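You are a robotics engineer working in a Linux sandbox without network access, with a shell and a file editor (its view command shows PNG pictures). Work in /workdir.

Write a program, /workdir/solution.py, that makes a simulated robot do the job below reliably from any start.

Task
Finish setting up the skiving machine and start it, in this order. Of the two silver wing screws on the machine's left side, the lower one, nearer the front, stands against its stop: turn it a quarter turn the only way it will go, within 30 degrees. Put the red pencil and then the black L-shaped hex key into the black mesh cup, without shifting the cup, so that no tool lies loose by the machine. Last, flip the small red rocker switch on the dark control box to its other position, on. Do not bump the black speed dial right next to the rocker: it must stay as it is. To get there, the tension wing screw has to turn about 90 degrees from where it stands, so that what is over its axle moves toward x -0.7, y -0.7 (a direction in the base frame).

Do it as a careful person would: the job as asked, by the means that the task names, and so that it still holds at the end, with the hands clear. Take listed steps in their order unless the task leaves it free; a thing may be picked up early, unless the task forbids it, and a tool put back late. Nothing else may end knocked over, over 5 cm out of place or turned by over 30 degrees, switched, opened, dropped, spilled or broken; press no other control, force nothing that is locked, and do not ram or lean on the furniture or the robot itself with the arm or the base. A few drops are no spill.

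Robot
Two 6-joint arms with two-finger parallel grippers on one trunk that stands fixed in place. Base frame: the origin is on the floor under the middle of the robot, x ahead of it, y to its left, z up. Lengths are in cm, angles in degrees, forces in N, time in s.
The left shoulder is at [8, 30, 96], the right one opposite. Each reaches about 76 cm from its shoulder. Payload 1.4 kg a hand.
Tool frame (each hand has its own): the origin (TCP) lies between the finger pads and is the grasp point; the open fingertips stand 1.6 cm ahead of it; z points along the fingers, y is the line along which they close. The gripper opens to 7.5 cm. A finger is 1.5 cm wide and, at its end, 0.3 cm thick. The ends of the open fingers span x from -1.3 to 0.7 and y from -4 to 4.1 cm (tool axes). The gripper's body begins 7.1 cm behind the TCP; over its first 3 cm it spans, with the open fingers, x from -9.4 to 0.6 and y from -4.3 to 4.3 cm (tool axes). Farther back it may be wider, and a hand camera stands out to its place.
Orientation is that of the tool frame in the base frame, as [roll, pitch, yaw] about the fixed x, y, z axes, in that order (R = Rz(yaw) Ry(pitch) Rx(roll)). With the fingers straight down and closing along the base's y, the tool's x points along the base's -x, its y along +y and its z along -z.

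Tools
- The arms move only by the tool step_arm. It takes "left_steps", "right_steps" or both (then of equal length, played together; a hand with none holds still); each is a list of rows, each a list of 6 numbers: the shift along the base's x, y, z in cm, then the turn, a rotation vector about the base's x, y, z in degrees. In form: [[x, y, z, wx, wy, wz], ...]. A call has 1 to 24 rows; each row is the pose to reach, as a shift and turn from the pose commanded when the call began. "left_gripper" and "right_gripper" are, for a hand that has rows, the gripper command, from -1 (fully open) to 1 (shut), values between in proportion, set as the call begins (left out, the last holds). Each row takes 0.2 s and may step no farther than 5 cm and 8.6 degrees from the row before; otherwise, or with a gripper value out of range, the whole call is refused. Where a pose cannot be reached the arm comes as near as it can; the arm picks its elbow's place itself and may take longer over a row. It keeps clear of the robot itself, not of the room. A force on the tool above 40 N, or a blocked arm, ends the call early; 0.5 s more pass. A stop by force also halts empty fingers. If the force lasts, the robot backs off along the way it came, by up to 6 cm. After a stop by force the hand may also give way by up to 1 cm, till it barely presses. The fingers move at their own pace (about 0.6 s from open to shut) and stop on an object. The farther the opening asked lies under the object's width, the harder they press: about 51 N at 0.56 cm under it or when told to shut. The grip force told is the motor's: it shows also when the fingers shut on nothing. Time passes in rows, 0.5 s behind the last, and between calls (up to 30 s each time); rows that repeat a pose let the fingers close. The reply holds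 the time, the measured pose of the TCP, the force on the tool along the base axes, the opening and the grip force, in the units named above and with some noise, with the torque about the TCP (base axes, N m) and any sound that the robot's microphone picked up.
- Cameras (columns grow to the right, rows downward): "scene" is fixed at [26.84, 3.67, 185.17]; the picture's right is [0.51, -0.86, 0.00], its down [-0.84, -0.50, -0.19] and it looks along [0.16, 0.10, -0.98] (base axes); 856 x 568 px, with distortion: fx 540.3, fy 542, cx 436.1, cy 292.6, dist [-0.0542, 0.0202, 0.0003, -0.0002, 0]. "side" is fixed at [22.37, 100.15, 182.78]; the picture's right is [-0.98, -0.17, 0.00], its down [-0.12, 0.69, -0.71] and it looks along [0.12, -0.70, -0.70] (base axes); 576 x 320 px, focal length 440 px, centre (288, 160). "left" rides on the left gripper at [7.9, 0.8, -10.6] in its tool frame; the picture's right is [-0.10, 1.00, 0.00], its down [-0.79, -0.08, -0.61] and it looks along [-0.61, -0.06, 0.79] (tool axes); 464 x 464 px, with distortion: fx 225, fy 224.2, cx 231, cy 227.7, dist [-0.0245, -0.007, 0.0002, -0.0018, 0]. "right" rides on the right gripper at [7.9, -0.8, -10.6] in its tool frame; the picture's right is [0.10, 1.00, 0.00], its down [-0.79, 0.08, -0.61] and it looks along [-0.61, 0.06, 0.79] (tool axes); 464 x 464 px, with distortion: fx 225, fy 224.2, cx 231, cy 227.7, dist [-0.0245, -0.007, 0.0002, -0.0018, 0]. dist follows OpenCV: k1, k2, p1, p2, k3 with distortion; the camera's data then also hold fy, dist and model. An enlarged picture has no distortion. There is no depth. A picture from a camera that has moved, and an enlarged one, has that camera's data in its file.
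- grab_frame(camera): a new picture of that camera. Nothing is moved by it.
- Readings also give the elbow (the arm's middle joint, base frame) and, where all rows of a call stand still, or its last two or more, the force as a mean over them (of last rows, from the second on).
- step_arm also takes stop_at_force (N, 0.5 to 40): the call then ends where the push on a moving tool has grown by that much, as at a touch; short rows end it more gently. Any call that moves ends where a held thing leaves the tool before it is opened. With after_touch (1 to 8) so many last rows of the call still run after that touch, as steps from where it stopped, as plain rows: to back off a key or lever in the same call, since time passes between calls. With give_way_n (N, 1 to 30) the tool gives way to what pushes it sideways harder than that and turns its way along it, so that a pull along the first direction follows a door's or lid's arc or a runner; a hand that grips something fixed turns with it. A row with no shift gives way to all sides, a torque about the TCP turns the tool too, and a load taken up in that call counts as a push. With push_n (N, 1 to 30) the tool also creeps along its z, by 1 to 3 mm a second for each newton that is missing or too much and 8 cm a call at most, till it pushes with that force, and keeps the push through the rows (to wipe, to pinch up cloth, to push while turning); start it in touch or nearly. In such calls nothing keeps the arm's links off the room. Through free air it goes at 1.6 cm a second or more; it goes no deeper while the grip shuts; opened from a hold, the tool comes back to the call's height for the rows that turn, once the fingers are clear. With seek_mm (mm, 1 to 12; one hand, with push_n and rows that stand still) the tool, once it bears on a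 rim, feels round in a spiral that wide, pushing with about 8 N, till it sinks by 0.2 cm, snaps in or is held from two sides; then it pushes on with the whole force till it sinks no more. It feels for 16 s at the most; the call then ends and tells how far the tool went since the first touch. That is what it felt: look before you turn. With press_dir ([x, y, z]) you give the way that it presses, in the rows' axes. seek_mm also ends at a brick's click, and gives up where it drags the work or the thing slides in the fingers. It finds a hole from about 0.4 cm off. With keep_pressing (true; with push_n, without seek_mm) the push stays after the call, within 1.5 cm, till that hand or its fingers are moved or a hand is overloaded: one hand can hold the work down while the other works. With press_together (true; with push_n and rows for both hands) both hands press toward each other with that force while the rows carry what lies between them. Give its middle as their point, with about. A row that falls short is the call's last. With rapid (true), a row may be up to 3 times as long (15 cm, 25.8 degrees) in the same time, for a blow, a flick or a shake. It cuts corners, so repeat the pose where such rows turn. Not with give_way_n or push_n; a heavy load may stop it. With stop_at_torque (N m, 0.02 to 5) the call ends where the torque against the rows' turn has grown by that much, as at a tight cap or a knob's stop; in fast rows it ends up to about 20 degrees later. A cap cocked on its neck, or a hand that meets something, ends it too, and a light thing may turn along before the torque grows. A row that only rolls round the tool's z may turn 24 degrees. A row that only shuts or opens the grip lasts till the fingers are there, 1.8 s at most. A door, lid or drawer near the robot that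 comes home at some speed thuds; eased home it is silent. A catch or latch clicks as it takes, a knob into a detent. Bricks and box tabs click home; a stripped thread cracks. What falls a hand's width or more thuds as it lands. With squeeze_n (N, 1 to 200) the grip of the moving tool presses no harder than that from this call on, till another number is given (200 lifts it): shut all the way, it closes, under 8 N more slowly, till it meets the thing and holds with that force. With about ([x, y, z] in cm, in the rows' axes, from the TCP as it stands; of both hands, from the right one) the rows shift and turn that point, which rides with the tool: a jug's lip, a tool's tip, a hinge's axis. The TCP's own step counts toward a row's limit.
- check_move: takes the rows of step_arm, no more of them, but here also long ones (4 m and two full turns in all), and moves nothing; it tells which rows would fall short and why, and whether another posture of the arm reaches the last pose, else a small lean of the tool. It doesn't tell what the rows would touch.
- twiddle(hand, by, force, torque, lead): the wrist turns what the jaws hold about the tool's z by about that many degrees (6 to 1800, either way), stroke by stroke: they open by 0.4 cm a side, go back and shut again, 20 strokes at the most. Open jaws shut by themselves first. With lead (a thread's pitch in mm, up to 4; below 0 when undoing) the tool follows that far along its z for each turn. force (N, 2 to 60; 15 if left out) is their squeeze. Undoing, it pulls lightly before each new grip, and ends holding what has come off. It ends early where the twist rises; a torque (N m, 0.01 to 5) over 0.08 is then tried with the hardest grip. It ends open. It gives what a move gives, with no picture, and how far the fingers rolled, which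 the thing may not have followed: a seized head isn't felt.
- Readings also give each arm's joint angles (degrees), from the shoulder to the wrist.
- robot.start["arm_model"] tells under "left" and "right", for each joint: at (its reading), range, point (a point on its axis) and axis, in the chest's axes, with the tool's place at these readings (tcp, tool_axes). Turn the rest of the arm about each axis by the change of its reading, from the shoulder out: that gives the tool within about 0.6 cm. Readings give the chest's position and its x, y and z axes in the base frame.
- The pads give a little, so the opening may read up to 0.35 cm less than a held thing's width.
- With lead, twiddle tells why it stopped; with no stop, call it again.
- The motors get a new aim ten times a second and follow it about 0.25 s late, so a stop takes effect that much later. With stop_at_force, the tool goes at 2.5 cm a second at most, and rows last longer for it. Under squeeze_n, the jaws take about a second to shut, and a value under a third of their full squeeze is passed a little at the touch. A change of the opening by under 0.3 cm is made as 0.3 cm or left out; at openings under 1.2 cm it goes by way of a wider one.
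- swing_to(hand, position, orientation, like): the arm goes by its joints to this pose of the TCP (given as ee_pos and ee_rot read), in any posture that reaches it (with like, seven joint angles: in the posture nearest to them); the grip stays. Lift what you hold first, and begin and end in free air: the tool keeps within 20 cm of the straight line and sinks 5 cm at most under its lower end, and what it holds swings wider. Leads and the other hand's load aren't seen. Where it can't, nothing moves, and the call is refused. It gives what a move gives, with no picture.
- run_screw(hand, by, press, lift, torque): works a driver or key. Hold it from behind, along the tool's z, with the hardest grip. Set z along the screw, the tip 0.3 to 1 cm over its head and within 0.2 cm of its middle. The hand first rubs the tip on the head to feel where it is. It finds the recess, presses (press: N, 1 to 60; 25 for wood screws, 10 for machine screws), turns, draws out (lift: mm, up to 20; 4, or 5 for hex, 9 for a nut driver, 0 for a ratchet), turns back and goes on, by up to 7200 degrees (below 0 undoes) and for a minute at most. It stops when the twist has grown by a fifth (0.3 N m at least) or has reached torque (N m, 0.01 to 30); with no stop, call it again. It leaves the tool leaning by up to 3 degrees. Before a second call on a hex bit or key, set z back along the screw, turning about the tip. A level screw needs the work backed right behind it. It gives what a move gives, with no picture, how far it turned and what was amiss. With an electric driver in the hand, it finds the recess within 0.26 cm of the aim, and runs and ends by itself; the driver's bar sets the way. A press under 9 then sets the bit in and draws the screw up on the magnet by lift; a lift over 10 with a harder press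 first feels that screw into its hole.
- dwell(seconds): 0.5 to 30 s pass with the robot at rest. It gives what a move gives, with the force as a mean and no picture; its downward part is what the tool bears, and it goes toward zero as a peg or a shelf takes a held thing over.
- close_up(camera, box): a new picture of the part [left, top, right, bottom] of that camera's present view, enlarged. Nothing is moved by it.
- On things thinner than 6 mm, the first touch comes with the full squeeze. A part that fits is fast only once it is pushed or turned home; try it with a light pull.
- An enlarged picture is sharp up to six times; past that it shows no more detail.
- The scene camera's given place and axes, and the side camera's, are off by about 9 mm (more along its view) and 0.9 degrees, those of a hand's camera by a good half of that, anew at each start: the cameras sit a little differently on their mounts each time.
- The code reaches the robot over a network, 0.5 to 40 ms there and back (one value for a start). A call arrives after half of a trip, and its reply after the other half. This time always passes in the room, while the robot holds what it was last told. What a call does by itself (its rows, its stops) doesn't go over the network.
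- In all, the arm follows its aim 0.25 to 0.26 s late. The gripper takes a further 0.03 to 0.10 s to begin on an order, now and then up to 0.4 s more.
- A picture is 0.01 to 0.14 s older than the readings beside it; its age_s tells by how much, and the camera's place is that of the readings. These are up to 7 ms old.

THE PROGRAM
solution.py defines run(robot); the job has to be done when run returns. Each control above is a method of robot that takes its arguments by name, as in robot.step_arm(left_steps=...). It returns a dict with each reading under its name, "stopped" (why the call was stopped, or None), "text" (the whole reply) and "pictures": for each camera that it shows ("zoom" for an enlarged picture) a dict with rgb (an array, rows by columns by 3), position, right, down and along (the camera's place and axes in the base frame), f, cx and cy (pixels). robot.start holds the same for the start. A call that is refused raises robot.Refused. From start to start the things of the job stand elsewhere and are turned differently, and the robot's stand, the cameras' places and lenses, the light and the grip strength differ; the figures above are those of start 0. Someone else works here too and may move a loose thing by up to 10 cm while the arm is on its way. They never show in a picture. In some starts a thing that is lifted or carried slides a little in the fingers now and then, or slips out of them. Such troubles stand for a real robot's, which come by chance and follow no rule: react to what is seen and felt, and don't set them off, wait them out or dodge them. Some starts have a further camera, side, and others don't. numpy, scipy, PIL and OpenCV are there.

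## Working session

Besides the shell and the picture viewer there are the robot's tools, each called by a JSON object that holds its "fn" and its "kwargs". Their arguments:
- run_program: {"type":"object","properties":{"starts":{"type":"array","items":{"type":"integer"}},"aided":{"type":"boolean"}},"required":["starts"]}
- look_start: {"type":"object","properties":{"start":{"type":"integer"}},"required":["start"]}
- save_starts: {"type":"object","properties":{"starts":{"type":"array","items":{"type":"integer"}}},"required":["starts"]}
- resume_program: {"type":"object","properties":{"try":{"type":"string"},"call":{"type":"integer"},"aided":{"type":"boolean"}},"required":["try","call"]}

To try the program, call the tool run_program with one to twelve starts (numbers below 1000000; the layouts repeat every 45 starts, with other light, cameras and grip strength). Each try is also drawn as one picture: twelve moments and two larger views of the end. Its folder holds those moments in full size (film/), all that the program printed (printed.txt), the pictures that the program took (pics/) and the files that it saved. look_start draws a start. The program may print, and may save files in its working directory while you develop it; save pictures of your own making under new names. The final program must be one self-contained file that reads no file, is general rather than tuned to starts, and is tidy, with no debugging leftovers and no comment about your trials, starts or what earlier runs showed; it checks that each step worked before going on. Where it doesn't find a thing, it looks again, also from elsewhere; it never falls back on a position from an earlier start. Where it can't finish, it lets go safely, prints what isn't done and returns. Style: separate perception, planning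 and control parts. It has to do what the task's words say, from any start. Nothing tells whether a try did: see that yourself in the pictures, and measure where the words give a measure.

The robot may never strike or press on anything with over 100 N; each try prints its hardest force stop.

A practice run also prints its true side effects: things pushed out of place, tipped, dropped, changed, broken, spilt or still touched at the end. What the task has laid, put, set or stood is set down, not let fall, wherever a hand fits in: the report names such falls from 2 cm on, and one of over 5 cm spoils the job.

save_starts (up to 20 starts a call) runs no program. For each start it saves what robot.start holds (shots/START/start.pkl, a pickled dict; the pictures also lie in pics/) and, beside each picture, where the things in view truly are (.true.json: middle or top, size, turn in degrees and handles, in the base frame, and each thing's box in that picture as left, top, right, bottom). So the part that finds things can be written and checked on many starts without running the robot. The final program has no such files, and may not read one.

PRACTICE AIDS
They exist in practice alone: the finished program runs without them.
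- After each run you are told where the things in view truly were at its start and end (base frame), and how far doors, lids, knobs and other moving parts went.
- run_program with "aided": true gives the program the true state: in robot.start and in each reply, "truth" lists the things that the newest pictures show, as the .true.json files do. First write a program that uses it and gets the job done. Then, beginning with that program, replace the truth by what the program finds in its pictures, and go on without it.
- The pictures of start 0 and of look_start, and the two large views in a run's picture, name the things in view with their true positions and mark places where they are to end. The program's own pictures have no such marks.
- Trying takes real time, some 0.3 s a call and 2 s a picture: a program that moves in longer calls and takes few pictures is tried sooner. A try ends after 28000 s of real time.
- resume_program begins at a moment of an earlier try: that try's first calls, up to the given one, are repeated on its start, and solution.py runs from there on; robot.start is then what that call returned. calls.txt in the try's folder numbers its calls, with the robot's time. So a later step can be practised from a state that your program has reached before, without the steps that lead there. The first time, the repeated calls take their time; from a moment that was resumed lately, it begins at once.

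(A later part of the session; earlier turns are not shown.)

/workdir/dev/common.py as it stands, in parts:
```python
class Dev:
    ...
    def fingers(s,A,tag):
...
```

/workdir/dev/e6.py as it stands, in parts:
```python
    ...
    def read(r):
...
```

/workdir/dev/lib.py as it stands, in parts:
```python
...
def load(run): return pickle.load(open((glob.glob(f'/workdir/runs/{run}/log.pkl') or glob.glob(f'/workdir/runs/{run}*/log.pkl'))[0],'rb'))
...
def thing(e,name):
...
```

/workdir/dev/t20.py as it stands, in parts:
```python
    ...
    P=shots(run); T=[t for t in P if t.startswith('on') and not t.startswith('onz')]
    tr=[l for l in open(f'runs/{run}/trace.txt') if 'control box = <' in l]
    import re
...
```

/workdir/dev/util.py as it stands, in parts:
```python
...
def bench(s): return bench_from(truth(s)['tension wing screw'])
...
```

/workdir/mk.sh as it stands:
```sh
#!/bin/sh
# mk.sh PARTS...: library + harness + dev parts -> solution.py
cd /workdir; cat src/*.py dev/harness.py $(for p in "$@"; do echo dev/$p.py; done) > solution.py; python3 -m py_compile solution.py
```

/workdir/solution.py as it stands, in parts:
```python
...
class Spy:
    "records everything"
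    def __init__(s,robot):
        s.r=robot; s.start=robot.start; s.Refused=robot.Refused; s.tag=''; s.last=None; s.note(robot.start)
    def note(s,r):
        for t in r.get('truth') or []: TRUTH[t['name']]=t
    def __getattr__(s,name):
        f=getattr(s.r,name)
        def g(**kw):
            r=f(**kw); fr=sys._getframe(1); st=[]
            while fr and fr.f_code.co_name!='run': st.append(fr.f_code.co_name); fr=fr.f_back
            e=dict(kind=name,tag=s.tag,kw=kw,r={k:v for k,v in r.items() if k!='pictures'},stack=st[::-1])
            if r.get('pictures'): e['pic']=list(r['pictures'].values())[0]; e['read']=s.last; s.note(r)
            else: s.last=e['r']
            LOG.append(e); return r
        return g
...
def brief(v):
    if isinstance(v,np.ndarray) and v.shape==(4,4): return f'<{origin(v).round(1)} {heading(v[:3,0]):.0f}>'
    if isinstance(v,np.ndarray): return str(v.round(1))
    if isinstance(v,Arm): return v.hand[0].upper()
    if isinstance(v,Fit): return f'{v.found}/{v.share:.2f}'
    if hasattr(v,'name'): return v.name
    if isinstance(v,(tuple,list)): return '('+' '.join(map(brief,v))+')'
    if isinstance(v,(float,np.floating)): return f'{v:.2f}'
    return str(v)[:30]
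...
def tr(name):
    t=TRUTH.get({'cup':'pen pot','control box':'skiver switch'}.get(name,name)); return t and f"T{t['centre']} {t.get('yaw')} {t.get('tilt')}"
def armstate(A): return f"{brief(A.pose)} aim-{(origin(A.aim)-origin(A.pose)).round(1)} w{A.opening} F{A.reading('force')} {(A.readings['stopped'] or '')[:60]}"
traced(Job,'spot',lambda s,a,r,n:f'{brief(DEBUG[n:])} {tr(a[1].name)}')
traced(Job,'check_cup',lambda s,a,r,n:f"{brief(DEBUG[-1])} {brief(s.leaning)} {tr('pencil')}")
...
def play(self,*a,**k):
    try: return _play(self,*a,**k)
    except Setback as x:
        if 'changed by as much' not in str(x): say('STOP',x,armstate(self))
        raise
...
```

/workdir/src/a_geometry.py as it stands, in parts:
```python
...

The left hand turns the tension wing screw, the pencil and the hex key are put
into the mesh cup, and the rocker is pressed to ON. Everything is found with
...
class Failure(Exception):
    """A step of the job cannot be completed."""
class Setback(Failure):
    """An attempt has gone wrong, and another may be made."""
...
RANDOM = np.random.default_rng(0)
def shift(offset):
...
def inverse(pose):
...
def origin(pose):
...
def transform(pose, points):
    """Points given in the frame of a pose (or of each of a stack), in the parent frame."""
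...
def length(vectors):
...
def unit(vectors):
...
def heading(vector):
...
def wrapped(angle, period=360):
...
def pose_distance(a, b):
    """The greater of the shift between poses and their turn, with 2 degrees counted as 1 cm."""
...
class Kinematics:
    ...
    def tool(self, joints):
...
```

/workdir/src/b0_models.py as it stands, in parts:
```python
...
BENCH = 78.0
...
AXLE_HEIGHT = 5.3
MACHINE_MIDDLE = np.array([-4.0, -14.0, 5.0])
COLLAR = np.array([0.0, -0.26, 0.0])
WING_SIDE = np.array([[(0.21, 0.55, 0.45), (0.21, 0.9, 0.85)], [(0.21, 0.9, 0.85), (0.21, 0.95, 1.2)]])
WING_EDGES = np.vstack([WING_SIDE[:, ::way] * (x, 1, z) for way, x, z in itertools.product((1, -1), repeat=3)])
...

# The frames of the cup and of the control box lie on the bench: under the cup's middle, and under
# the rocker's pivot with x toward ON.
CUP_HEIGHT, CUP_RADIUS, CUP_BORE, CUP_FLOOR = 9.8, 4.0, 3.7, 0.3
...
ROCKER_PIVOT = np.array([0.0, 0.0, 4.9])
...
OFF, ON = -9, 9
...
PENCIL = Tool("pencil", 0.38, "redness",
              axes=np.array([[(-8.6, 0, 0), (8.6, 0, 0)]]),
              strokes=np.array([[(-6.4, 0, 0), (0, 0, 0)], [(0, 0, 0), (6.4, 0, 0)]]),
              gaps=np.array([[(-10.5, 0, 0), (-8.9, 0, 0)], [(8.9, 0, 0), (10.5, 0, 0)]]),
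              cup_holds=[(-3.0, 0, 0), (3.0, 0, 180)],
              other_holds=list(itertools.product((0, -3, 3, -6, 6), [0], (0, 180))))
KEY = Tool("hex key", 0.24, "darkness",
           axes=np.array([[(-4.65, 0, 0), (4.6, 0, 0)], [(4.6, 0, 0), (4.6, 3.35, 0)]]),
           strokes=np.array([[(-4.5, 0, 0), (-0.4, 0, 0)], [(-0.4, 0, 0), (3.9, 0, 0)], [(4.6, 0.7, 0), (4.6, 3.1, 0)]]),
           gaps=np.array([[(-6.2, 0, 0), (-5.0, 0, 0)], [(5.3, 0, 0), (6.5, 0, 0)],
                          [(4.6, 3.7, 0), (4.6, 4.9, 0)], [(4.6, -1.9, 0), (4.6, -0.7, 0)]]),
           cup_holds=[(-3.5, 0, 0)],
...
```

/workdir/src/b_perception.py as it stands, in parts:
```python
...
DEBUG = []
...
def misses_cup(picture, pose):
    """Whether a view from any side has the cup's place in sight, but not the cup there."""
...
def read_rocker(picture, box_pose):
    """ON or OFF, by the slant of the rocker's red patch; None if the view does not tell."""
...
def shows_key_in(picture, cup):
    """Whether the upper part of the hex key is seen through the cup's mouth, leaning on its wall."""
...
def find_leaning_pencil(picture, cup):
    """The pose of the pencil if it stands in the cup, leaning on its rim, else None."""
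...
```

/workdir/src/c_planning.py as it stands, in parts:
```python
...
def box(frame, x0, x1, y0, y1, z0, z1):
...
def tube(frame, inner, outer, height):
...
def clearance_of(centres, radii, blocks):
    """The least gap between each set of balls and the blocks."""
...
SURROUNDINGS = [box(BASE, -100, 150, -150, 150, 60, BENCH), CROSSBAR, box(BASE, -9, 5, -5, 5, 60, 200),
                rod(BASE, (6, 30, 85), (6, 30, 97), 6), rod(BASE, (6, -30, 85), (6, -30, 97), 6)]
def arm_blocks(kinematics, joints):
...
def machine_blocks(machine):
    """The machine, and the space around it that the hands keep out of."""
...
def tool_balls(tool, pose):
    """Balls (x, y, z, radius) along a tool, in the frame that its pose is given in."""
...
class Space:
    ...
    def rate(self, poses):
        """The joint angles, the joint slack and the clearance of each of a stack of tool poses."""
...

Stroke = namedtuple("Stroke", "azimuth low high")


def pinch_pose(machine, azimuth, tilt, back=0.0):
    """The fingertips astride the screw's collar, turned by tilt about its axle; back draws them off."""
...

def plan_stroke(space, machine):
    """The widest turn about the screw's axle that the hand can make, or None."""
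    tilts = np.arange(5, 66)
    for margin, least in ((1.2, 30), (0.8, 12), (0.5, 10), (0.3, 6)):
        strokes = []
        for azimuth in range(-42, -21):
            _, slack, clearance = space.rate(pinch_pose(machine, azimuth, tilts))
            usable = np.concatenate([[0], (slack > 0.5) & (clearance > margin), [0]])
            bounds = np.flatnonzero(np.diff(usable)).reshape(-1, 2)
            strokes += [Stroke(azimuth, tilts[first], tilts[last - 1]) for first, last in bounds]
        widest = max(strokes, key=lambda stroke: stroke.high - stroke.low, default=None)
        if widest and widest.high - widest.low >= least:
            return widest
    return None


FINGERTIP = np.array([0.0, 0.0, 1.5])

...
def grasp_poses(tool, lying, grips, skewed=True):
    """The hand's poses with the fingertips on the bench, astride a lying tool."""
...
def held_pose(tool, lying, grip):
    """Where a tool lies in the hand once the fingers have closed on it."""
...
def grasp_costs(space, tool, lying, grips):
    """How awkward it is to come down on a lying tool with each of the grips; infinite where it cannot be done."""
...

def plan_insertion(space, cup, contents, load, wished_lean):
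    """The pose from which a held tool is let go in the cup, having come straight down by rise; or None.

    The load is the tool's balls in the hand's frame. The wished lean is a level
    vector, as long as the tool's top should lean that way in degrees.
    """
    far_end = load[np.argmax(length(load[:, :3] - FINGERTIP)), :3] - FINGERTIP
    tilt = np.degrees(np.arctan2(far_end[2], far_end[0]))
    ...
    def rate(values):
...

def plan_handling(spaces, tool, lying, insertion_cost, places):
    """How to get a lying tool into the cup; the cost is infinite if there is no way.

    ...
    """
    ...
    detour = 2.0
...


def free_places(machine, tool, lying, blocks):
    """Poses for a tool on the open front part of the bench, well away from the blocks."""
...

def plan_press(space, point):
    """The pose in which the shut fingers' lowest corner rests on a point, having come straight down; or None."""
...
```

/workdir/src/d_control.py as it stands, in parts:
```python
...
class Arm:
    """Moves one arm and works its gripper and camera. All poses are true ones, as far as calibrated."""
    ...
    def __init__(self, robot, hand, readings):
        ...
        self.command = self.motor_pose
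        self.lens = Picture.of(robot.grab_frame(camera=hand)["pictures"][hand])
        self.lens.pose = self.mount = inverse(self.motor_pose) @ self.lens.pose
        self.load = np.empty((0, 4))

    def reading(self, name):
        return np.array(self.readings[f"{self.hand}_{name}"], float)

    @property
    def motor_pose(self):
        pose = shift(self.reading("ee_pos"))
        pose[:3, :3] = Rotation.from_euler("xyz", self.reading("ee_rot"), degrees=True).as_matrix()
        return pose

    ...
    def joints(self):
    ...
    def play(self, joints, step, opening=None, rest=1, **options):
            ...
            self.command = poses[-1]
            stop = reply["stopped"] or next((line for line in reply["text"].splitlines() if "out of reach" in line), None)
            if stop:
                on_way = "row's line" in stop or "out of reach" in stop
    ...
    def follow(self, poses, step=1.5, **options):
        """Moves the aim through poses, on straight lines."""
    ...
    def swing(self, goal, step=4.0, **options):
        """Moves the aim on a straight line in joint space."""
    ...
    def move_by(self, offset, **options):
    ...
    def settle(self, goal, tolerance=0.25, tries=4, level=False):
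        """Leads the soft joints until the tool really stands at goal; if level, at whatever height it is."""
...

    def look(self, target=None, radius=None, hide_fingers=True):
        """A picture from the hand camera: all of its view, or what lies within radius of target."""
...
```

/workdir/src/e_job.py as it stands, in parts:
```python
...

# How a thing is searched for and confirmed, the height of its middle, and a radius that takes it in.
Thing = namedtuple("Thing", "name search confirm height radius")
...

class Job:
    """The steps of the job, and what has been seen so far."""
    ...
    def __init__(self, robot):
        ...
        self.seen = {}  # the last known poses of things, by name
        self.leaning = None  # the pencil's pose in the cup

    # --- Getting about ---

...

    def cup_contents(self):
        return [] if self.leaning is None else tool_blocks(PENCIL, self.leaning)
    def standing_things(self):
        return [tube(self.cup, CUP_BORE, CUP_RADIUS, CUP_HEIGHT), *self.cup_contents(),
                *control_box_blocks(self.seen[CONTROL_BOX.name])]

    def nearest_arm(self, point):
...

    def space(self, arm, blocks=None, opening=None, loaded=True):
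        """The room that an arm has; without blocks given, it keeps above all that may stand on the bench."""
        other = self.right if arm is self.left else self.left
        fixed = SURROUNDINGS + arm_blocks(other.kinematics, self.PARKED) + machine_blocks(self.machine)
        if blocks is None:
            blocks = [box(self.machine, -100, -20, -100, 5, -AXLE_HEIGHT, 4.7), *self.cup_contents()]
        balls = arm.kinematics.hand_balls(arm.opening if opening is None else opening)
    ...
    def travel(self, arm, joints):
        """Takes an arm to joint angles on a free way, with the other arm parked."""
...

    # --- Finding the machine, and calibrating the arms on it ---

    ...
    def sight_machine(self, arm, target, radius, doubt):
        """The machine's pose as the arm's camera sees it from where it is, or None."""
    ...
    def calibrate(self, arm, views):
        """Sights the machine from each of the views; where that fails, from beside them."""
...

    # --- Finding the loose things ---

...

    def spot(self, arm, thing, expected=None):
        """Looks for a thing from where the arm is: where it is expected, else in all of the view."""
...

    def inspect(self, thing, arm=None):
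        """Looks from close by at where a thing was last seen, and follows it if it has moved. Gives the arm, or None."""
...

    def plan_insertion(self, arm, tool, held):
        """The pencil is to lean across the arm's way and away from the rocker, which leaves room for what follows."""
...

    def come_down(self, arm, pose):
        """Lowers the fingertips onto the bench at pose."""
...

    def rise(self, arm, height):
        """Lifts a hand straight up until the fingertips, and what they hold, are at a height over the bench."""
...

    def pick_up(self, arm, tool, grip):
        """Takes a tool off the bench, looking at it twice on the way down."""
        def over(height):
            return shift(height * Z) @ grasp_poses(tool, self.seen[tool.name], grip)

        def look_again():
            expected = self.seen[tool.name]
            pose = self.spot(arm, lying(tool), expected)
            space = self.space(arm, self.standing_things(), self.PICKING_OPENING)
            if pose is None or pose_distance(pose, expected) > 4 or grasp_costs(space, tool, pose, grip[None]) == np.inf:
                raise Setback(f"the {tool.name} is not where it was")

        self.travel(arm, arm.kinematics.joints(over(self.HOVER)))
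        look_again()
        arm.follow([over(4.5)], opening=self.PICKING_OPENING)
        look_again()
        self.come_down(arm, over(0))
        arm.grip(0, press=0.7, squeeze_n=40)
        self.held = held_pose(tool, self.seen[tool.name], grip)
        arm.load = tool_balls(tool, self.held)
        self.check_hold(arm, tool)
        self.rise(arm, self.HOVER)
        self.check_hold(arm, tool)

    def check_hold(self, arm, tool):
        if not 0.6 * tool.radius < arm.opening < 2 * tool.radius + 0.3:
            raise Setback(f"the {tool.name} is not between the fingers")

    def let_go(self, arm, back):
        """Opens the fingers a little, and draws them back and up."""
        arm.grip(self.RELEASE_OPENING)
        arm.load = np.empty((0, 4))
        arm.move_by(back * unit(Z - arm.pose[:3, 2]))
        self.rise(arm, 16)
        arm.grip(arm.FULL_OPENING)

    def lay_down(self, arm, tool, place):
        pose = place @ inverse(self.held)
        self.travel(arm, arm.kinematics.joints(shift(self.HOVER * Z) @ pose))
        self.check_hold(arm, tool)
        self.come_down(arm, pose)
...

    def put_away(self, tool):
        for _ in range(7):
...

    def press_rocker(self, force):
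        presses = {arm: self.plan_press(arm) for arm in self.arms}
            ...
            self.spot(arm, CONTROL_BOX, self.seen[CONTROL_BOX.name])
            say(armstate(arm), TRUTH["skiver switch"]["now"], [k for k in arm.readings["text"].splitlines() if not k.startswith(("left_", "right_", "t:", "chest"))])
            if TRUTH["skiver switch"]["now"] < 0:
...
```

```bash
cd /workdir && python3 - <<'E'
def sub(path, old, new):
    s=open(path).read(); assert s.count(old)==1,(path,old[:60],s.count(old)); open(path,'w').write(s.replace(old,new))
J='src/e_job.py'; D='src/d_control.py'; C='src/c_planning.py'
sub(D,'''        self.load = np.empty((0, 4))

''','''        self.load = np.empty((0, 4))  # balls along what the hand holds
        self.clicks = 0

''')
sub(D,'''            stop = reply["stopped"] or next((line for line in reply["text"].splitlines() if "out of reach" in line), None)
''','''            lines = reply["text"].splitlines()
            self.clicks += any(line.startswith("heard") and "click" in line for line in lines)
            stop = reply["stopped"] or next((line for line in lines if "out of reach" in line), None)
''')
sub(D,'''    def look(self, target=None''','''    def press_down(self, depth, forces):
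        """Sinks by depth, then presses the fingertips down with each force in turn, until a click is heard."""
        clicks = self.clicks
        self.move_by(-depth * Z, step=0.4)
        rest, lead = self.kinematics.joints(self.aim), self.kinematics.lead(self.joints, FINGERTIP, -Z)
        with suppress(Setback):
            for force in forces:
                if self.clicks == clicks:
                    self.swing(rest + force * lead, step=0.7, rest=2)
        self.swing(rest, step=1.5)
        return self.clicks > clicks

    def look(self, target=None''')
s=open(J).read()
head=s[:s.index('# How a thing is searched for')]
mid=s[s.index('class Job:'):s.index('    # --- Finding the loose things ---')]
mid=mid.replace('''    def space(self, arm, blocks=None, opening=None, loaded=True):''','''    def space(self, arm, blocks=None, opening=None, loaded=True, machine=None):''')
mid=mid.replace('''        other = self.right if arm is self.left else self.left
        fixed = SURROUNDINGS + arm_blocks(other.kinematics, self.PARKED) + machine_blocks(self.machine)
''','''        other = self.right if arm is self.left else self.left
        machine = self.machine if machine is None else machine
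        fixed = SURROUNDINGS + arm_blocks(other.kinematics, self.PARKED) + machine_blocks(machine)
''').replace("blocks = [box(self.machine, -100","blocks = [box(machine, -100")
mid=mid.replace('''    # --- Finding the machine, and''','''    def back_off(self, arm, offset):
        """Moves a hand straight by offset, as far as it reaches and keeps clear of the robot and the machine."""
        poses = shift(np.outer(np.linspace(0, 1, 20), offset)) @ arm.aim
        _, slack, clearance = self.space(arm, [], loaded=False).rate(poses)
        free = np.cumprod((slack[1:] > min(1, slack[0])) & (clearance[1:] > min(1, clearance[0] - 0.1))).sum()
        if free:
            with suppress(Setback):
                arm.follow([poses[free]])

    def rise(self, arm, height):
        """Lifts a hand until the fingertips, and what they hold, are at a height over the bench."""
        lowest = transform(arm.pose, np.vstack([FINGERTIP, arm.load[:, :3]]))[:, 2].min()
        if lowest < BENCH + height:
            self.back_off(arm, (BENCH + height - lowest) * Z)

    def stand_clear(self):
        for arm in self.arms:
            with suppress(Failure):
                if self.calibration:
                    self.rise(arm, 12)
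                    self.travel(arm, self.PARKED)
                else:
                    arm.swing(self.PARKED)

    # --- Finding the machine, and''')
mid=mid.replace('''        self.leaning = None  # the pencil's pose in the cup
''','''        self.leaning = None  # the pencil's pose in the cup
        self.hold = None  # how the tool in hand was taken
''')
things='''# How a thing is searched for and confirmed, the height of its middle, a radius that takes it in,
# and the part of the bench (in the machine's frame) where the search for it begins.
Thing = namedtuple("Thing", "name search confirm height radius first_spot")
CUP = Thing("cup", search_cup, confirm_cup, 6, 10, (-42, -35))
CONTROL_BOX = Thing("control box", search_box, confirm_box, 3, 12, (-25, -50))

# The grip on a tool, where the tool lay, and its pose in the hand.
Hold = namedtuple("Hold", "grip lying held")


def lying(tool):
    radius = np.abs(tool.gaps).max() + 3
    return Thing(tool.name, partial(search_tool, tool), partial(confirm_tool, tool), 0, radius, (-42, -10))


'''
tail='''    # --- The wing screw ---

    SCREW_OPENING = 4.6

    def look_at_wings(self):
        """The angle of the screw's wings, seen along its axle."""
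        arm = self.left
        for azimuth, dip in ((-85, 15), (-75, 10), (-95, 25), (-70, 25), (-85, 5)):
            if self.face(arm, origin(self.machine), heading(self.machine[:3, 0]) + azimuth, dip, 18):
                machine = self.sight_machine(arm, origin(self.machine), 8, (0.6, 1.2))
                angle = None if machine is None else read_wings(arm.look(origin(machine), 2.2), machine)
                if angle is not None:
                    return angle
        raise Failure("the wings of the screw are not made out")

    def plan_stroke(self, machine):
        stroke = plan_stroke(self.space(self.left, opening=self.SCREW_OPENING, machine=machine), machine)
        if stroke is None:
            raise Setback("the left hand has no room at the screw")
        return stroke

    def ratchet(self, angle):
        """Turns the screw by its collar, in as many equal strokes as the arm's reach calls for."""
        def pinch(tilt, back=0.0):
            return pinch_pose(machine, stroke.azimuth, tilt, back)

        def arc(start, end, step):
            arm.follow(list(pinch(np.linspace(start, end, 8)[1:])), step=step)
            return end

        arm, machine = self.left, self.machine
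        stroke = self.plan_stroke(machine)
        arm.grip(self.SCREW_OPENING)
        self.travel(arm, arm.kinematics.joints(pinch(stroke.middle, 4)))
        try:
            for back, doubt in ((1.5, (0.4, 0.8)), (0, (0.3, 0.6))):
                machine = self.sight_machine(arm, transform(machine, (-2, -2, 1)), 8, doubt)
                if machine is None:
                    raise Setback("the machine is not made out from close by")
                stroke = self.plan_stroke(machine)
                arm.follow([pinch(stroke.middle, back)], step=1)
            tilt = stroke.middle
            for start, end in share_out(angle, stroke):
                arc(tilt, start, 2.5)
                arm.grip(0, squeeze_n=15)
                arm.grip(0)
                if abs(arm.opening - COLLAR_WIDTH) > 0.4:
                    raise Setback("the fingers are not on the collar")
                tilt = arc(start, end, 1.2)
                arm.grip(self.SCREW_OPENING)
        finally:
            arm.grip(self.SCREW_OPENING)
            self.back_off(arm, -5 * arm.pose[:3, 2])
            arm.grip(arm.FULL_OPENING)

    def turn_screw(self):
        """Turns the screw a quarter turn off its stop, going by what its wings show."""
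        at_stop, missing = self.look_at_wings(), 90
        for _ in range(5):
            with suppress(Setback):
                self.ratchet(missing)
            missing = wrapped(at_stop + 75 - self.look_at_wings(), 180) + 15
            if abs(missing) <= 12:
                return
        if abs(missing) > 24:
            raise Failure(f"the wing screw stands {abs(missing):.0f} degrees off a quarter turn")

    # --- Finding the loose things ---

    SEARCH_SPOTS = ((-42, -10), (-25, -10), (-42, -35), (-25, -50), (-45, 20), (-45, -60))

    def survey(self):
        self.calibrate(self.right, self.RIGHT_VIEWS)
        self.locate(CONTROL_BOX)
        self.locate(CUP)

'''
keep=s[s.index('    def spot(self'):s.index('    def inspect(self')]
tail+=keep+'''    def inspect(self, thing, arm=None, sides=(0, 50, -50)):
        """Looks from close by at where a thing was last seen, and follows it if it has moved. Gives the arm, or None."""
        sides = list(sides)
        for _ in range(6):
            expected = self.seen[thing.name]
            target = origin(expected) + thing.height * Z
            looker = arm or self.nearest_arm(target)
            if self.face(looker, target, heading(target - looker.kinematics.base) + sides[0], 62, 24):
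                pose = self.spot(looker, thing, expected)
                if pose is not None and length(origin(pose) - origin(expected)) < 2.5:
                    return looker
                if pose is not None:
                    continue
            sides.pop(0)
            if not sides:
                break
        return None

    def search(self, thing):
        """Looks for a thing, if need be all over the bench and from several sides. Gives the arm that sees it, or None."""
        arm = thing.name in self.seen and self.inspect(thing)
        spots = sorted(self.SEARCH_SPOTS, key=lambda spot: length(np.subtract(spot, thing.first_spot)))
        for aside, (x, y) in itertools.product((0, 50, -50), spots):
            if arm:
                break
            target = transform(self.machine, (x, y, -AXLE_HEIGHT))
            looker = self.nearest_arm(target)
            if self.face(looker, target, heading(target - looker.kinematics.base) + aside, 62, 36):
                arm = self.spot(looker, thing) is not None and self.inspect(thing)
        return arm or None

    def locate(self, thing):
        arm = self.search(thing)
        if arm is None:
            raise Failure(f"the {thing.name} is nowhere to be seen")
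        return arm

    def look_into_cup(self, arm):
        """Gives the names of the tools that are seen in the cup, and notes how the pencil leans."""
        picture = arm.look(origin(self.cup) + 8 * Z, 11)
        self.leaning = find_leaning_pencil(picture, self.cup)
        return [PENCIL.name] * (self.leaning is not None) + [KEY.name] * bool(shows_key_in(picture, self.cup))

    def is_seen_in_cup(self, tool):
        if tool.name in self.look_into_cup(self.locate(CUP)):
            return True
        lookers = (self.inspect(CUP, sides=[side]) for side in (80, -80, 150))
        return any(arm and tool.name in self.look_into_cup(arm) for arm in lookers)

    # --- Putting the tools away ---

    PICKING_OPENING, RELEASE_OPENING, HOVER = 3.2, 2.4, 11

'''+s[s.index('    def plan_insertion(self'):s.index('    def rise(self')]+'''    def pick_up(self, arm, tool, grip):
        """Takes a tool off the bench, looking at it twice on the way down."""
        def over(height):
            return shift(height * Z) @ grasp_poses(tool, self.seen[tool.name], grip)

        def look_again():
            expected = self.seen[tool.name]
            pose = self.spot(arm, lying(tool), expected)
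            space = self.space(arm, self.standing_things(), self.PICKING_OPENING)
            if pose is None or pose_distance(pose, expected) > 4 or grasp_costs(space, tool, pose, grip[None]) == np.inf:
                raise Setback(f"the {tool.name} is not where it was")

        self.travel(arm, arm.kinematics.joints(over(self.HOVER)))
        look_again()
        arm.follow([over(4.5)], opening=self.PICKING_OPENING)
        look_again()
        self.come_down(arm, over(0))
        arm.grip(0, press=0.7, squeeze_n=40)
        self.hold = Hold(grip, self.seen[tool.name], held_pose(tool, self.seen[tool.name], grip))
        arm.load = tool_balls(tool, self.hold.held)
        self.check_hold(arm, tool)
        self.rise(arm, self.HOVER)
        self.check_hold(arm, tool)

    def holds(self, arm, tool):
        return len(arm.load) and 0.6 * tool.radius < arm.opening < 2 * tool.radius + 0.3

    def check_hold(self, arm, tool):
        if not self.holds(arm, tool):
            raise Setback(f"the {tool.name} is not between the fingers")

    def let_go(self, arm, back=0.0):
        """Opens the fingers a little, and draws them back and up."""
        arm.grip(self.RELEASE_OPENING)
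        arm.load = np.empty((0, 4))
        if back:
            self.back_off(arm, back * unit(Z - arm.pose[:3, 2]))
        self.rise(arm, 16)
        arm.grip(arm.FULL_OPENING)

    def lay_down(self, arm, tool, place):
        pose = place @ inverse(self.hold.held)
        self.travel(arm, arm.kinematics.joints(shift(self.HOVER * Z) @ pose))
        self.check_hold(arm, tool)
        self.come_down(arm, pose)
        self.seen[tool.name] = place
        self.let_go(arm)

    def lay_back(self, arm, tool):
        """Lays a held tool where it was taken from, or else at a free place near that."""
        blocks, (grip, taken_at, _) = self.standing_things(), self.hold
        places = np.vstack([taken_at[None], free_places(self.machine, tool, taken_at, blocks)])
        space = self.space(arm, blocks, self.RELEASE_OPENING, loaded=False)
        costs = grasp_costs(space, tool, places, grip * (1, 1, 1, 1, 0, 1)) + pose_distance(places, taken_at) / 30
        balls = tool_balls(tool, taken_at)
        costs[0] += 10 * (clearance_of(balls[:, :3], balls[:, 3], blocks) < 1)
        self.lay_down(arm, tool, places[np.argmin(costs)])

    def lower_into_cup(self, arm, tool, is_checked):
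        """Brings a held tool down to the cup's floor. Returns False if the cup is missed on the way."""
        insertion = self.plan_insertion(arm, tool, self.hold.held)
        if insertion is None:
            raise Setback(f"the {arm.hand} hand has no way into the cup")
        self.travel(arm, arm.kinematics.joints(shift(insertion.rise * Z) @ insertion.pose))
        for height in (insertion.rise, 7.5, 4, 0):
            goal = shift(height * Z) @ insertion.pose
            if height < insertion.rise:
                arm.move_by((goal[2, 3] - arm.pose[2, 3]) * Z, step=1)
            arm.settle(goal, tolerance=0.3, tries=3, level=height > 0)
            self.check_hold(arm, tool)
            if is_checked and misses_cup(arm.look(), self.cup):
                return False
        return True

    def insert(self, arm, tool):
        """Lets a held tool go inside the cup. If the cup is missed, it is looked at from above again."""
        doubted = None
        for _ in range(4):
            if not self.inspect(CUP, arm):
                raise Setback("the cup is not where it was")
            self.check_hold(arm, tool)
            has_stayed = doubted is not None and pose_distance(doubted, self.cup) < 1.2
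            if self.lower_into_cup(arm, tool, is_checked=not has_stayed):
                return self.let_go(arm, back=4)
            doubted = self.cup
            self.rise(arm, 12)
        raise Setback("the cup does not stay in its place")

    def recover(self, arm, tool):
        """Gets a hand clear after a setback; what it still holds is laid back on the bench. Returns whether it was."""
        for _ in range(3):
            self.rise(arm, 12)
            if not self.holds(arm, tool):
                self.let_go(arm)
                return False
            with suppress(Setback):
                self.lay_back(arm, tool)
                return True
        raise Failure(f"the {tool.name} cannot be laid down again")

    def put_away(self, tool):
        """Gets a tool into the cup, turning it round on the bench first where that is handier."""
        was_let_go = False
        for _ in range(10):
            if not self.search(lying(tool)):
                if was_let_go:
                    return
                raise Failure(f"the {tool.name} is nowhere to be seen")
            self.look_into_cup(self.locate(CUP))
            arm, grip, place, cost = self.plan_handling(tool)
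            if cost == np.inf:
                raise Failure(f"neither hand can take the {tool.name} to the cup")
            was_let_go = is_lifted = False
            try:
                self.pick_up(arm, tool, grip)
                if place is not None:
                    self.lay_down(arm, tool, place)
                    continue
                is_lifted = True
                self.insert(arm, tool)
                was_let_go = True
            except Setback as setback:
                say("setback", setback)
                if self.recover(arm, tool) or not is_lifted:
                    continue
            if self.is_seen_in_cup(tool):
                return
        raise Failure(f"the {tool.name} does not get into the cup")

    # --- The rocker ---

    PRESS_POINT = np.array([1.25, 0.0, 5.7])
    PRESS_FORCES = (1, 2, 3, 4, 5, 6.5, 8, 10, 12, 15, 18, 22, 26)

    def plan_press(self, arm):
        cup = tube(self.cup, 0, CUP_RADIUS + 1.5, CUP_HEIGHT + 1.5)
        return plan_press(self.space(arm, [cup, *self.standing_things()], 0), transform(self.control_box, self.PRESS_POINT))

    def press_rocker(self):
        """Presses on the rocker's ON half with shut fingers. Returns whether it clicked."""
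        presses = {arm: self.plan_press(arm) for arm in self.arms}
        arm = min(presses, key=lambda arm: presses[arm].cost if presses[arm] else np.inf)
        press = self.inspect(CONTROL_BOX, arm) and self.plan_press(arm)
        if not press:
            raise Setback("neither hand can get at the rocker")
        on_box = inverse(self.control_box) @ press.pose
        arm.grip(0, squeeze_n=20)
        try:
            self.travel(arm, arm.kinematics.joints(shift(7 * Z) @ press.pose))
            for height in (3.5, 1.5):
                self.spot(arm, CONTROL_BOX, self.control_box)
                goal = self.control_box @ on_box
                if pose_distance(goal, press.pose) > 3:
                    raise Setback("the control box is not where it was")
                arm.follow([shift(height * Z) @ goal], step=1)
                arm.settle(goal, tolerance=0.2, level=True)
            return arm.press_down(arm.pose[2, 3] - goal[2, 3] + 0.5, self.PRESS_FORCES)
        finally:
            self.rise(arm, 13)
            arm.grip(arm.FULL_OPENING)

    def look_at_rocker(self):
        """ON or OFF as seen from the side, or None."""
        pivot = transform(self.control_box, ROCKER_PIVOT)
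        arm = self.nearest_arm(pivot)
        azimuths = heading(self.control_box[:3, 0]) + np.array([70, -70, 110, -110])
        for azimuth in azimuths[np.argsort(np.abs(wrapped(azimuths - heading(pivot - arm.kinematics.base))))]:
            if self.face(arm, pivot, azimuth, 45, 24) and self.spot(arm, CONTROL_BOX, self.control_box) is not None:
                state = read_rocker(arm.look(transform(self.control_box, ROCKER_PIVOT), 6), self.control_box)
                if state is not None:
                    return state
        return None

    def switch_on(self):
        if not self.is_seen_in_cup(PENCIL):
            self.put_away(PENCIL)
        for _ in range(4):
            with suppress(Setback):
                has_clicked = self.press_rocker()
                state = self.look_at_rocker()
                if state == ON or state is None and has_clicked:
                    return
        raise Failure("the rocker does not go over")


def run(robot):
    job = Job(robot)
    steps = [("turning the wing screw", [job.get_ready, job.turn_screw]),
             ("putting the pencil into the cup", [job.survey, partial(job.put_away, PENCIL)]),
             ("putting the hex key into the cup", [partial(job.put_away, KEY)]),
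             ("switching the machine on", [job.switch_on])]
    try:
        while steps:
            for action in steps[0][1]:
                action()
            steps.pop(0)
        print("All done.")
    except (Failure, robot.Refused) as trouble:
        print(f"Stopped: {trouble}. Not done: {', '.join(name for name, _ in steps)}.")
    job.stand_clear()
'''
mid=mid.replace('''    def cup_contents(self):''','''    @property
    def control_box(self):
        return self.seen[CONTROL_BOX.name]

    def cup_contents(self):''')
out=(head+things+mid+tail)
a,b=out.split("    def cup_contents(self):")
out=a+"    def cup_contents(self):"+b.replace("self.seen[CONTROL_BOX.name]","self.control_box")
open(J,'w').write(out)
sub(C,'''Stroke = namedtuple("Stroke", "azimuth low high")
''','''class Stroke(namedtuple("Stroke", "azimuth low high")):
    """The way that the fingers point at the screw, and the tilts between which they can turn it."""

    @property
    def middle(self):
        return (self.low + self.high) / 2
''')
sub(C,'''FINGERTIP = np.array''','''def share_out(angle, stroke):
    """The first and last tilts of equal strokes that together turn the screw's top by angle toward the front."""
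    lost = 1.0
    count = int(np.ceil(abs(angle) / (stroke.high - stroke.low - lost)))
    tilts = (stroke.high, stroke.high - abs(angle) / count - lost)
    return [tilts if angle > 0 else tilts[::-1]] * count


FINGERTIP = np.array''')
sub('src/b0_models.py','COLLAR = np.array([0.0, -0.26, 0.0])\n','COLLAR, COLLAR_WIDTH = np.array([0.0, -0.26, 0.0]), 1.9\n')
E
cat > dev/harness.py <<'E'


import pickle,sys,time
LOG=[]; TRUTH={}
np.set_printoptions(precision=2,suppress=True,linewidth=200)
class Spy:
    "records everything"
    def __init__(s,robot):
        s.r=robot; s.start=robot.start; s.Refused=robot.Refused; s.tag=''; s.last=None; s.note(robot.start)
    def note(s,r):
        for t in r.get('truth') or []: TRUTH[t['name']]=t
    def __getattr__(s,name):
        f=getattr(s.r,name)
        def g(**kw):
            r=f(**kw); fr=sys._getframe(1); st=[]
            while fr: st.append(fr.f_code.co_name); fr=fr.f_back
            st=[n for n in st[::-1] if n!='g']
            e=dict(kind=name,tag=s.tag,kw=kw,r={k:v for k,v in r.items() if k!='pictures'},stack=st[st.index('run'):])
            if r.get('pictures'): e['pic']=list(r['pictures'].values())[0]; e['read']=s.last; s.note(r)
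            else: s.last=e['r']
            for l in r['text'].splitlines():
                if l.startswith('heard'): say(l)
            LOG.append(e); return r
        return g
_look=Arm.look
JOB=[]
def look(self,*a,**k):
    p=_look(self,*a,**k); J=JOB[0]
    LOG[-1].update(camera=self.camera,tool=self.pose,clear=np.packbits(p.clear),opening=self.opening,seen=dict(J.seen),machine=J.calibration and J.machine,
                   hold=tuple(J.hold) if len(self.load) else None); return p
Arm.look=look
_init=Job.__init__
def init(self,robot): _init(self,robot); JOB[:]=[self]
Job.__init__=init
_run=run
def run(robot):
    global RANDOM; RANDOM=np.random.default_rng(int(robot.start['pictures']['scene']['rgb'].sum()))
    try: (main if 'main' in globals() else _run)(Spy(robot))
    finally: pickle.dump(LOG,open('log.pkl','wb')); say('END cpu',round(time.process_time()),'t',LOG[-1]['r'].get('t'))
TRACE=open('trace.txt','w'); DEPTH=[0]
def say(*a): print(len(LOG),' '*DEPTH[0],*a,file=TRACE,flush=True)
def brief(v):
    if isinstance(v,np.ndarray) and v.shape==(4,4): return f'<{origin(v).round(1)} {heading(v[:3,0]):.0f}>'
    if isinstance(v,np.ndarray): return str(v.round(1))
    if isinstance(v,Arm): return v.hand[0].upper()
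    if isinstance(v,Fit): return f'{v.found}/{v.share:.2f}'
    if hasattr(v,'name'): return v.name
    if isinstance(v,(tuple,list)): return '('+' '.join(map(brief,v))+')'
    if isinstance(v,(float,np.floating)): return f'{v:.2f}'
    return str(v)[:30]
def traced(cls,name,extra=None,enter=False):
    f=getattr(cls,name)
    def g(self,*a,**k):
        if enter: say('>',name,*map(brief,a))
        DEPTH[0]+=1; n=len(DEBUG)
        try: r=f(self,*a,**k)
        except Failure as x: say('!!',name,x); raise
        finally: DEPTH[0]-=1
        if extra or not enter: say(name,*(() if enter else map(brief,a[:2])),'=',brief(r),extra(self,a,r,n) if extra else '')
        return r
    setattr(cls,name,g)
def tr(name):
    t=TRUTH.get({'cup':'pen pot','control box':'skiver switch','screw':'tension wing screw'}.get(name,name))
    return t and (f"T{t['centre']} {t['now']}" if 'now' in t else f"T{t['centre']} {t.get('yaw')} {t.get('tilt')}")
def armstate(A): return f"{brief(A.pose)} aim-{(origin(A.aim)-origin(A.pose)).round(1)} w{A.opening} F{A.reading('force')}"
traced(Job,'spot',lambda s,a,r,n:f'{brief(DEBUG[n:])} {tr(a[1].name)}')
traced(Job,'look_into_cup',lambda s,a,r,n:f"{brief(DEBUG[n:])} {brief(s.leaning)}")
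traced(Job,'look_at_wings',lambda s,a,r,n:f"{brief(DEBUG[n:])} {tr('screw')}")
traced(Job,'look_at_rocker',lambda s,a,r,n:f"{brief(DEBUG[-1])} {tr('control box')}")
traced(Job,'plan_stroke'); traced(Job,'plan_handling'); traced(Job,'come_down',lambda s,a,r,n:armstate(a[0]))
traced(Job,'lower_into_cup',lambda s,a,r,n:brief(DEBUG[n:]))
traced(Job,'plan_press',lambda s,a,r,n:r and f'dip {np.degrees(np.arcsin(-r.pose[2,2])):.0f}')
for n in ('ratchet','pick_up','insert','lay_down','put_away','recover','press_rocker'): traced(Job,n,enter=True)
_play=Arm.play
def play(self,*a,**k):
    try: r=_play(self,*a,**k)
    except Setback as x:
        if 'changed by as much' not in str(x): say('STOP',x,armstate(self))
        raise
    if 'press_down' in LOG[-1]['stack']: say('press',armstate(self))
    return r
Arm.play=play
_face=Job.face
def face(self,arm,target,*a,**k):
    r=_face(self,arm,target,*a,**k)
    if not r: say('no face',brief(arm),brief(target))
    return r
Job.face=face
_pi=Job.plan_insertion
def pi(self,arm,tool,held):
    r=_pi(self,arm,tool,held)
    if len(arm.load) and r: say('insertion',brief(r),'dip',np.degrees(np.arcsin(-r.pose[2,2])).round(),'gap',round(11.8-r.rise,1))
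    return r
Job.plan_insertion=pi
_rw=read_wings
def read_wings(p,m): LOG[-1].update(tag=f'wing{len(LOG)}',M=m); return _rw(p,m)
E
cat > dev/f3.py <<'E'
_holds=Job.check_hold
def holds(self,arm,tool):
    arm.look(); LOG[-1].update(tag=f'hold{len(LOG)}',name=tool.name); say('hold',tr(tool.name),armstate(arm)); return _holds(self,arm,tool)
Job.check_hold=holds
E
./mk.sh f3 && python3 -c "import solution" && rm -f trace.txt
```

```text
(no output)
```

{"fn": "run_program", "kwargs": {"starts": [0,13,19,7], "aided": true}}

```text
start 0: the program ran to its end; ended at 457 s after 252 calls; force stops 0; side effects: none; picture: runs/019_start0/film.png
truly, at the start (base frame, cm): tension wing screw middle [57.5, 49.8, 83.3], turned to -180.0 degrees (shut -180.0, open 180.0); pencil middle [30.2, 19.0, 78.4], turned -52.0 degrees; pen pot middle [58.3, -9.8, 82.9], turned 157.0 degrees; hex key middle [38.7, 3.9, 78.2], turned 4.0 degrees; skiver switch middle [74.6, 0.6, 83.1], turned to 9.0 degrees (shut 9.0, open -9.0); speed dial middle [78.1, -3.1, 83.4], turned to -45.0 degrees (shut -45.0, open 45.0); chestnut trial strip middle [37.8, 34.3, 78.1], turned -49.0 degrees; tan leather offcut middle [42.9, 25.9, 78.1], turned -15.0 degrees; roller tilt knob middle [48.5, 37.6, 82.9], turned to 0.0 degrees (shut -180.0, open 180.0); brown leather middle [53.6, 35.3, 87.9], turned to 0.6 degrees (shut 0.0, open 80.0); small knurled knob middle [54.2, 33.5, 83.9], turned to 0.0 degrees (shut -180.0, open 180.0); tan leather pocket middle [55.6, 37.3, 89.2], turned -45.0 degrees; tan leather pocket middle [29.3, 40.7, 78.4], turned -41.0 degrees; brown leather middle [27.3, 38.3, 78.4], turned to -0.0 degrees (shut 0.0, open 80.0); brown leather middle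 [31.3, 42.9, 78.4], turned to -0.0 degrees (shut 0.0, open 80.0); brown leather middle [57.5, 39.2, 90.4], turned to -0.5 degrees (shut 0.0, open 80.0)
truly, at the end (base frame, cm): tension wing screw middle [57.5, 49.8, 83.3], turned to -93.7 degrees (shut -180.0, open 180.0); pencil middle [59.4, -12.8, 85.8], turned -118.0 degrees; pen pot middle [58.8, -10.7, 82.9], turned 157.0 degrees; hex key middle [59.7, -10.7, 83.0], turned 149.0 degrees; skiver switch middle [74.6, 0.7, 83.1], turned to -9.0 degrees (shut 9.0, open -9.0); speed dial middle [78.1, -3.1, 83.4], turned to -45.0 degrees (shut -45.0, open 45.0); foot lift lever middle [57.7, 37.5, 103.7], turned to -0.0 degrees (shut 0.0, open 60.0); thickness dial middle [65.8, 40.0, 108.0], turned to 0.0 degrees (shut -60.0, open 120.0); tan leather pocket middle [55.6, 37.3, 89.2], turned -45.0 degrees; brown leather middle [53.6, 35.3, 87.9], turned to 0.6 degrees (shut 0.0, open 80.0); brown leather middle [57.5, 39.2, 90.4], turned to -0.5 degrees (shut 0.0, open 80.0); presser foot middle [62.5, 38.1, 95.3], slid to 0.06 (shut 0.0, open 0.8); roller tilt knob middle [48.5, 37.6, 82.9], turned to 0.0 degrees (shut -180.0, open 180.0); tan leather pocket middle [29.3, 40.7, 78.4], turned -41.0 degrees; brown leather middle [31.3, 42.9, 78.4], turned to -0.0 degrees (shut 0.0, open 80.0); brown leather middle [27.3, 38.3, 78.4], turned to -0.0 degrees (shut 0.0, open 80.0)
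truly, parts that move: tension wing screw turns from -180 (shut) to 180 (open) degrees: -180 at the start, -180 to -93.7 on the way, -93.7 at the end; skiver switch turns from 9 (shut) to -9 (open) degrees: 9 at the start, -9 to 9 on the way, -9 at the end; speed dial turns from -45 (shut) to 45 (open) degrees: -45 at the start, -45 to -45 on the way, -45 at the end; roller tilt knob turns from -180 (shut) to 180 (open) degrees: 0 at the start, 0 to 0 on the way, 0 at the end; brown leather turns from 0 (shut) to 80 (open) degrees: 0.6 at the start, 0.6 to 0.6 on the way, 0.6 at the end; small knurled knob turns from -180 (shut) to 180 (open) degrees: 0 at the start, 0 to 0 on the way, 0 at the end; brown leather turns from 0 (shut) to 80 (open) degrees: -0 at the start, -0 to -0 on the way, -0 at the end; brown leather turns from 0 (shut) to 80 (open) degrees: -0 at the start, -0 to -0 on the way, -0 at the end
All done.

start 13: the program ran to its end; ended at 559 s after 280 calls; force stops 0; side effects: none; picture: runs/019_start13/film.png
truly, at the start (base frame, cm): tension wing screw middle [75.9, 9.5, 83.3], turned to -180.0 degrees (shut -180.0, open 180.0); pencil middle [33.0, 19.1, 78.4], turned 129.0 degrees; pen pot middle [48.6, -10.9, 82.9], turned 47.0 degrees; hex key middle [24.3, -1.7, 78.2], turned -155.0 degrees; skiver switch middle [53.2, -37.3, 83.1], turned to 9.0 degrees (shut 9.0, open -9.0); speed dial middle [53.0, -42.4, 83.4], turned to -45.0 degrees (shut -45.0, open 45.0); brown leather middle [46.4, 22.8, 78.4], turned to -0.0 degrees (shut 0.0, open 80.0); tan leather pocket middle [49.5, 23.0, 78.4], turned -86.0 degrees; brown leather middle [52.5, 23.2, 78.4], turned to -0.0 degrees (shut 0.0, open 80.0);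 brown leather middle [56.5, 23.9, 78.4], turned to -0.0 degrees (shut 0.0, open 80.0); chestnut leather offcut middle [55.0, -20.3, 78.1], turned -140.0 degrees; chestnut leather pocket middle [59.5, 23.5, 78.4], turned -97.0 degrees; chestnut trial strip middle [51.0, 12.5, 78.1], turned -94.0 degrees; brown leather middle [62.5, 23.1, 78.4], turned to -0.0 degrees (shut 0.0, open 80.0); gridded work mat middle [59.5, 43.5, 78.1], turned -90.0 degrees; spindle feed knob middle [60.8, -15.5, 80.8], turned to 0.0 degrees (shut -180.0, open 180.0)
truly, at the end (base frame, cm): tension wing screw middle [75.9, 9.5, 83.3], turned to -102.7 degrees (shut -180.0, open 180.0); pencil middle [47.2, -10.5, 85.4], turned -12.0 degrees; pen pot middle [48.6, -10.9, 82.9], turned 47.0 degrees; hex key middle [50.1, -11.5, 83.0], turned -109.0 degrees; skiver switch middle [53.2, -37.3, 83.1], turned to -9.0 degrees (shut 9.0, open -9.0); speed dial middle [53.0, -42.4, 83.4], turned to -45.0 degrees (shut -45.0, open 45.0)
truly, parts that move: tension wing screw turns from -180 (shut) to 180 (open) degrees: -180 at the start, -180 to -100.5 on the way, -102.7 at the end; skiver switch turns from 9 (shut) to -9 (open) degrees: 9 at the start, -9 to 9 on the way, -9 at the end; speed dial turns from -45 (shut) to 45 (open) degrees: -45 at the start, -45 to -45 on the way, -45 at the end; brown leather turns from 0 (shut) to 80 (open) degrees: -0 at the start, -0 to -0 on the way, -0 at the end; brown leather turns from 0 (shut) to 80 (open) degrees: -0 at the start, -0 to -0 on the way, -0 at the end; brown leather turns from 0 (shut) to 80 (open) degrees: -0 at the start, -0 to -0 on the way, -0 at the end; brown leather turns from 0 (shut) to 80 (open) degrees: -0 at the start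, -0 to -0 on the way, -0 at the end; spindle feed knob turns from -180 (shut) to 180 (open) degrees: 0 at the start, 0 to 0 on the way, 0 at the end
All done.

start 19: the program ran to its end; ended at 288 s after 141 calls; force stops 8, the hardest at 40 N; side effects: none; picture: runs/019_start19/film.png
truly, at the start (base frame, cm): tension wing screw middle [75.9, 9.5, 83.3], turned to -180.0 degrees (shut -180.0, open 180.0); pencil middle [29.1, 6.0, 78.4], turned 93.0 degrees; pen pot middle [30.6, -22.3, 82.9], turned -29.0 degrees; hex key middle [21.4, -10.8, 78.2], turned 40.0 degrees; skiver switch middle [53.2, -37.3, 83.1], turned to 9.0 degrees (shut 9.0, open -9.0); speed dial middle [53.0, -42.4, 83.4], turned to -45.0 degrees (shut -45.0, open 45.0); brown leather middle [46.4, 22.8, 78.4], turned to -0.0 degrees (shut 0.0, open 80.0); tan leather pocket middle [49.5, 23.0, 78.4], turned -86.0 degrees; chestnut leather offcut middle [51.4, -25.0, 78.1], turned -140.0 degrees; brown leather middle [52.5, 23.2, 78.4], turned to -0.0 degrees (shut 0.0, open 80.0); brown leather middle [56.5, 23.9, 78.4], turned to -0.0 degrees (shut 0.0, open 80.0); chestnut leather pocket middle [59.5, 23.5, 78.4], turned -97.0 degrees; chestnut trial strip middle [51.0, 12.5, 78.1], turned -94.0 degrees; brown leather middle [62.5, 23.1, 78.4], turned to -0.0 degrees (shut 0.0, open 80.0); gridded work mat middle [59.5, 43.5, 78.1], turned -90.0 degrees; spindle feed knob middle [60.8, -15.5, 80.8], turned to 0.0 degrees (shut -180.0, open 180.0)
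truly, at the end (base frame, cm): tension wing screw middle [75.9, 9.5, 83.3], turned to -133.9 degrees (shut -180.0, open 180.0); pencil middle [29.1, 6.0, 78.4], turned 93.0 degrees; pen pot middle [30.6, -22.3, 82.9], turned -29.0 degrees; hex key middle [21.4, -10.8, 78.2], turned 40.0 degrees; skiver switch middle [53.2, -37.3, 83.1], turned to 9.0 degrees (shut 9.0, open -9.0); speed dial middle [53.0, -42.4, 83.4], turned to -45.0 degrees (shut -45.0, open 45.0)
truly, parts that move: tension wing screw turns from -180 (shut) to 180 (open) degrees: -180 at the start, -180 to -127.8 on the way, -133.9 at the end; skiver switch turns from 9 (shut) to -9 (open) degrees: 9 at the start, 9 to 9 on the way, 9 at the end; speed dial turns from -45 (shut) to 45 (open) degrees: -45 at the start, -45 to -45 on the way, -45 at the end; brown leather turns from 0 (shut) to 80 (open) degrees: -0 at the start, -0 to -0 on the way, -0 at the end; brown leather turns from 0 (shut) to 80 (open) degrees: -0 at the start, -0 to -0 on the way, -0 at the end; brown leather turns from 0 (shut) to 80 (open) degrees: -0 at the start, -0 to -0 on the way, -0 at the end; brown leather turns from 0 (shut) to 80 (open) degrees: -0 at the start, -0 to -0 on the way, -0 at the end; spindle feed knob turns from -180 (shut) to 180 (open) degrees: 0 at the start, 0 to 0 on the way, 0 at the end
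Stopped: the wing screw stands 42 degrees off a quarter turn. Not done: turning the wing screw, putting the pencil into the cup, putting the hex key into the cup, switching the machine on.

start 7: the program ran to its end; ended at 515 s after 275 calls; force stops 0; side effects: none; picture: runs/019_start7/film.png
truly, at the start (base frame, cm): tension wing screw middle [75.9, 14.5, 83.3], turned to -180.0 degrees (shut -180.0, open 180.0); pencil middle [31.5, 16.7, 78.4], turned -84.0 degrees; pen pot middle [33.5, -10.0, 82.9], turned -37.0 degrees; hex key middle [22.3, 0.2, 78.2], turned 20.0 degrees; skiver switch middle [53.2, -32.3, 83.1], turned to 9.0 degrees (shut 9.0, open -9.0); speed dial middle [53.0, -37.4, 83.4], turned to -45.0 degrees (shut -45.0, open 45.0); brown leather middle [46.4, 27.8, 78.4], turned to -0.0 degrees (shut 0.0, open 80.0); tan leather pocket middle [49.5, 28.0, 78.4], turned -86.0 degrees; chestnut leather offcut middle [45.7, -20.0, 78.1], turned -140.0 degrees; brown leather middle [52.5, 28.2, 78.4], turned to -0.0 degrees (shut 0.0, open 80.0); brown leather middle [56.5, 28.9, 78.4], turned to -0.0 degrees (shut 0.0, open 80.0); chestnut trial strip middle [51.0, 17.5, 78.1], turned -94.0 degrees; chestnut leather pocket middle [59.5, 28.5, 78.4], turned -97.0 degrees; tan leather offcut middle [44.2, 8.0, 78.1], turned -60.0 degrees; brown leather middle [62.5, 28.1, 78.4], turned to -0.0 degrees (shut 0.0, open 80.0); roller tilt knob middle [60.9, 12.3, 82.9], turned to 0.0 degrees (shut -180.0, open 180.0)
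truly, at the end (base frame, cm): tension wing screw middle [75.9, 14.5, 83.3], turned to -87.5 degrees (shut -180.0, open 180.0); pencil middle [31.9, -9.1, 85.6], turned -60.0 degrees; pen pot middle [33.5, -10.0, 82.9], turned -37.0 degrees; hex key middle [32.9, -8.5, 83.1], turned -18.0 degrees; skiver switch middle [53.2, -32.3, 83.1], turned to -9.0 degrees (shut 9.0, open -9.0); speed dial middle [53.0, -37.4, 83.4], turned to -45.0 degrees (shut -45.0, open 45.0); brown leather middle [46.5, 27.8, 78.4], turned to -0.0 degrees (shut 0.0, open 80.0); burnishing wheel middle [63.0, -50.8, 87.5], turned to 0.0 degrees (shut 0.0, open 360.0)
truly, parts that move: tension wing screw turns from -180 (shut) to 180 (open) degrees: -180 at the start, -180 to -87.5 on the way, -87.5 at the end; skiver switch turns from 9 (shut) to -9 (open) degrees: 9 at the start, -9 to 9 on the way, -9 at the end; speed dial turns from -45 (shut) to 45 (open) degrees: -45 at the start, -45 to -45 on the way, -45 at the end; brown leather turns from 0 (shut) to 80 (open) degrees: -0 at the start, -0 to -0 on the way, -0 at the end; brown leather turns from 0 (shut) to 80 (open) degrees: -0 at the start, -0 to -0 on the way, -0 at the end; brown leather turns from 0 (shut) to 80 (open) degrees: -0 at the start, -0 to -0 on the way, -0 at the end; brown leather turns from 0 (shut) to 80 (open) degrees: -0 at the start, -0 to -0 on the way, -0 at the end; roller tilt knob turns from -180 (shut) to 180 (open) degrees: 0 at the start, 0 to 0 on the way, 0 at the end
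All done.
```

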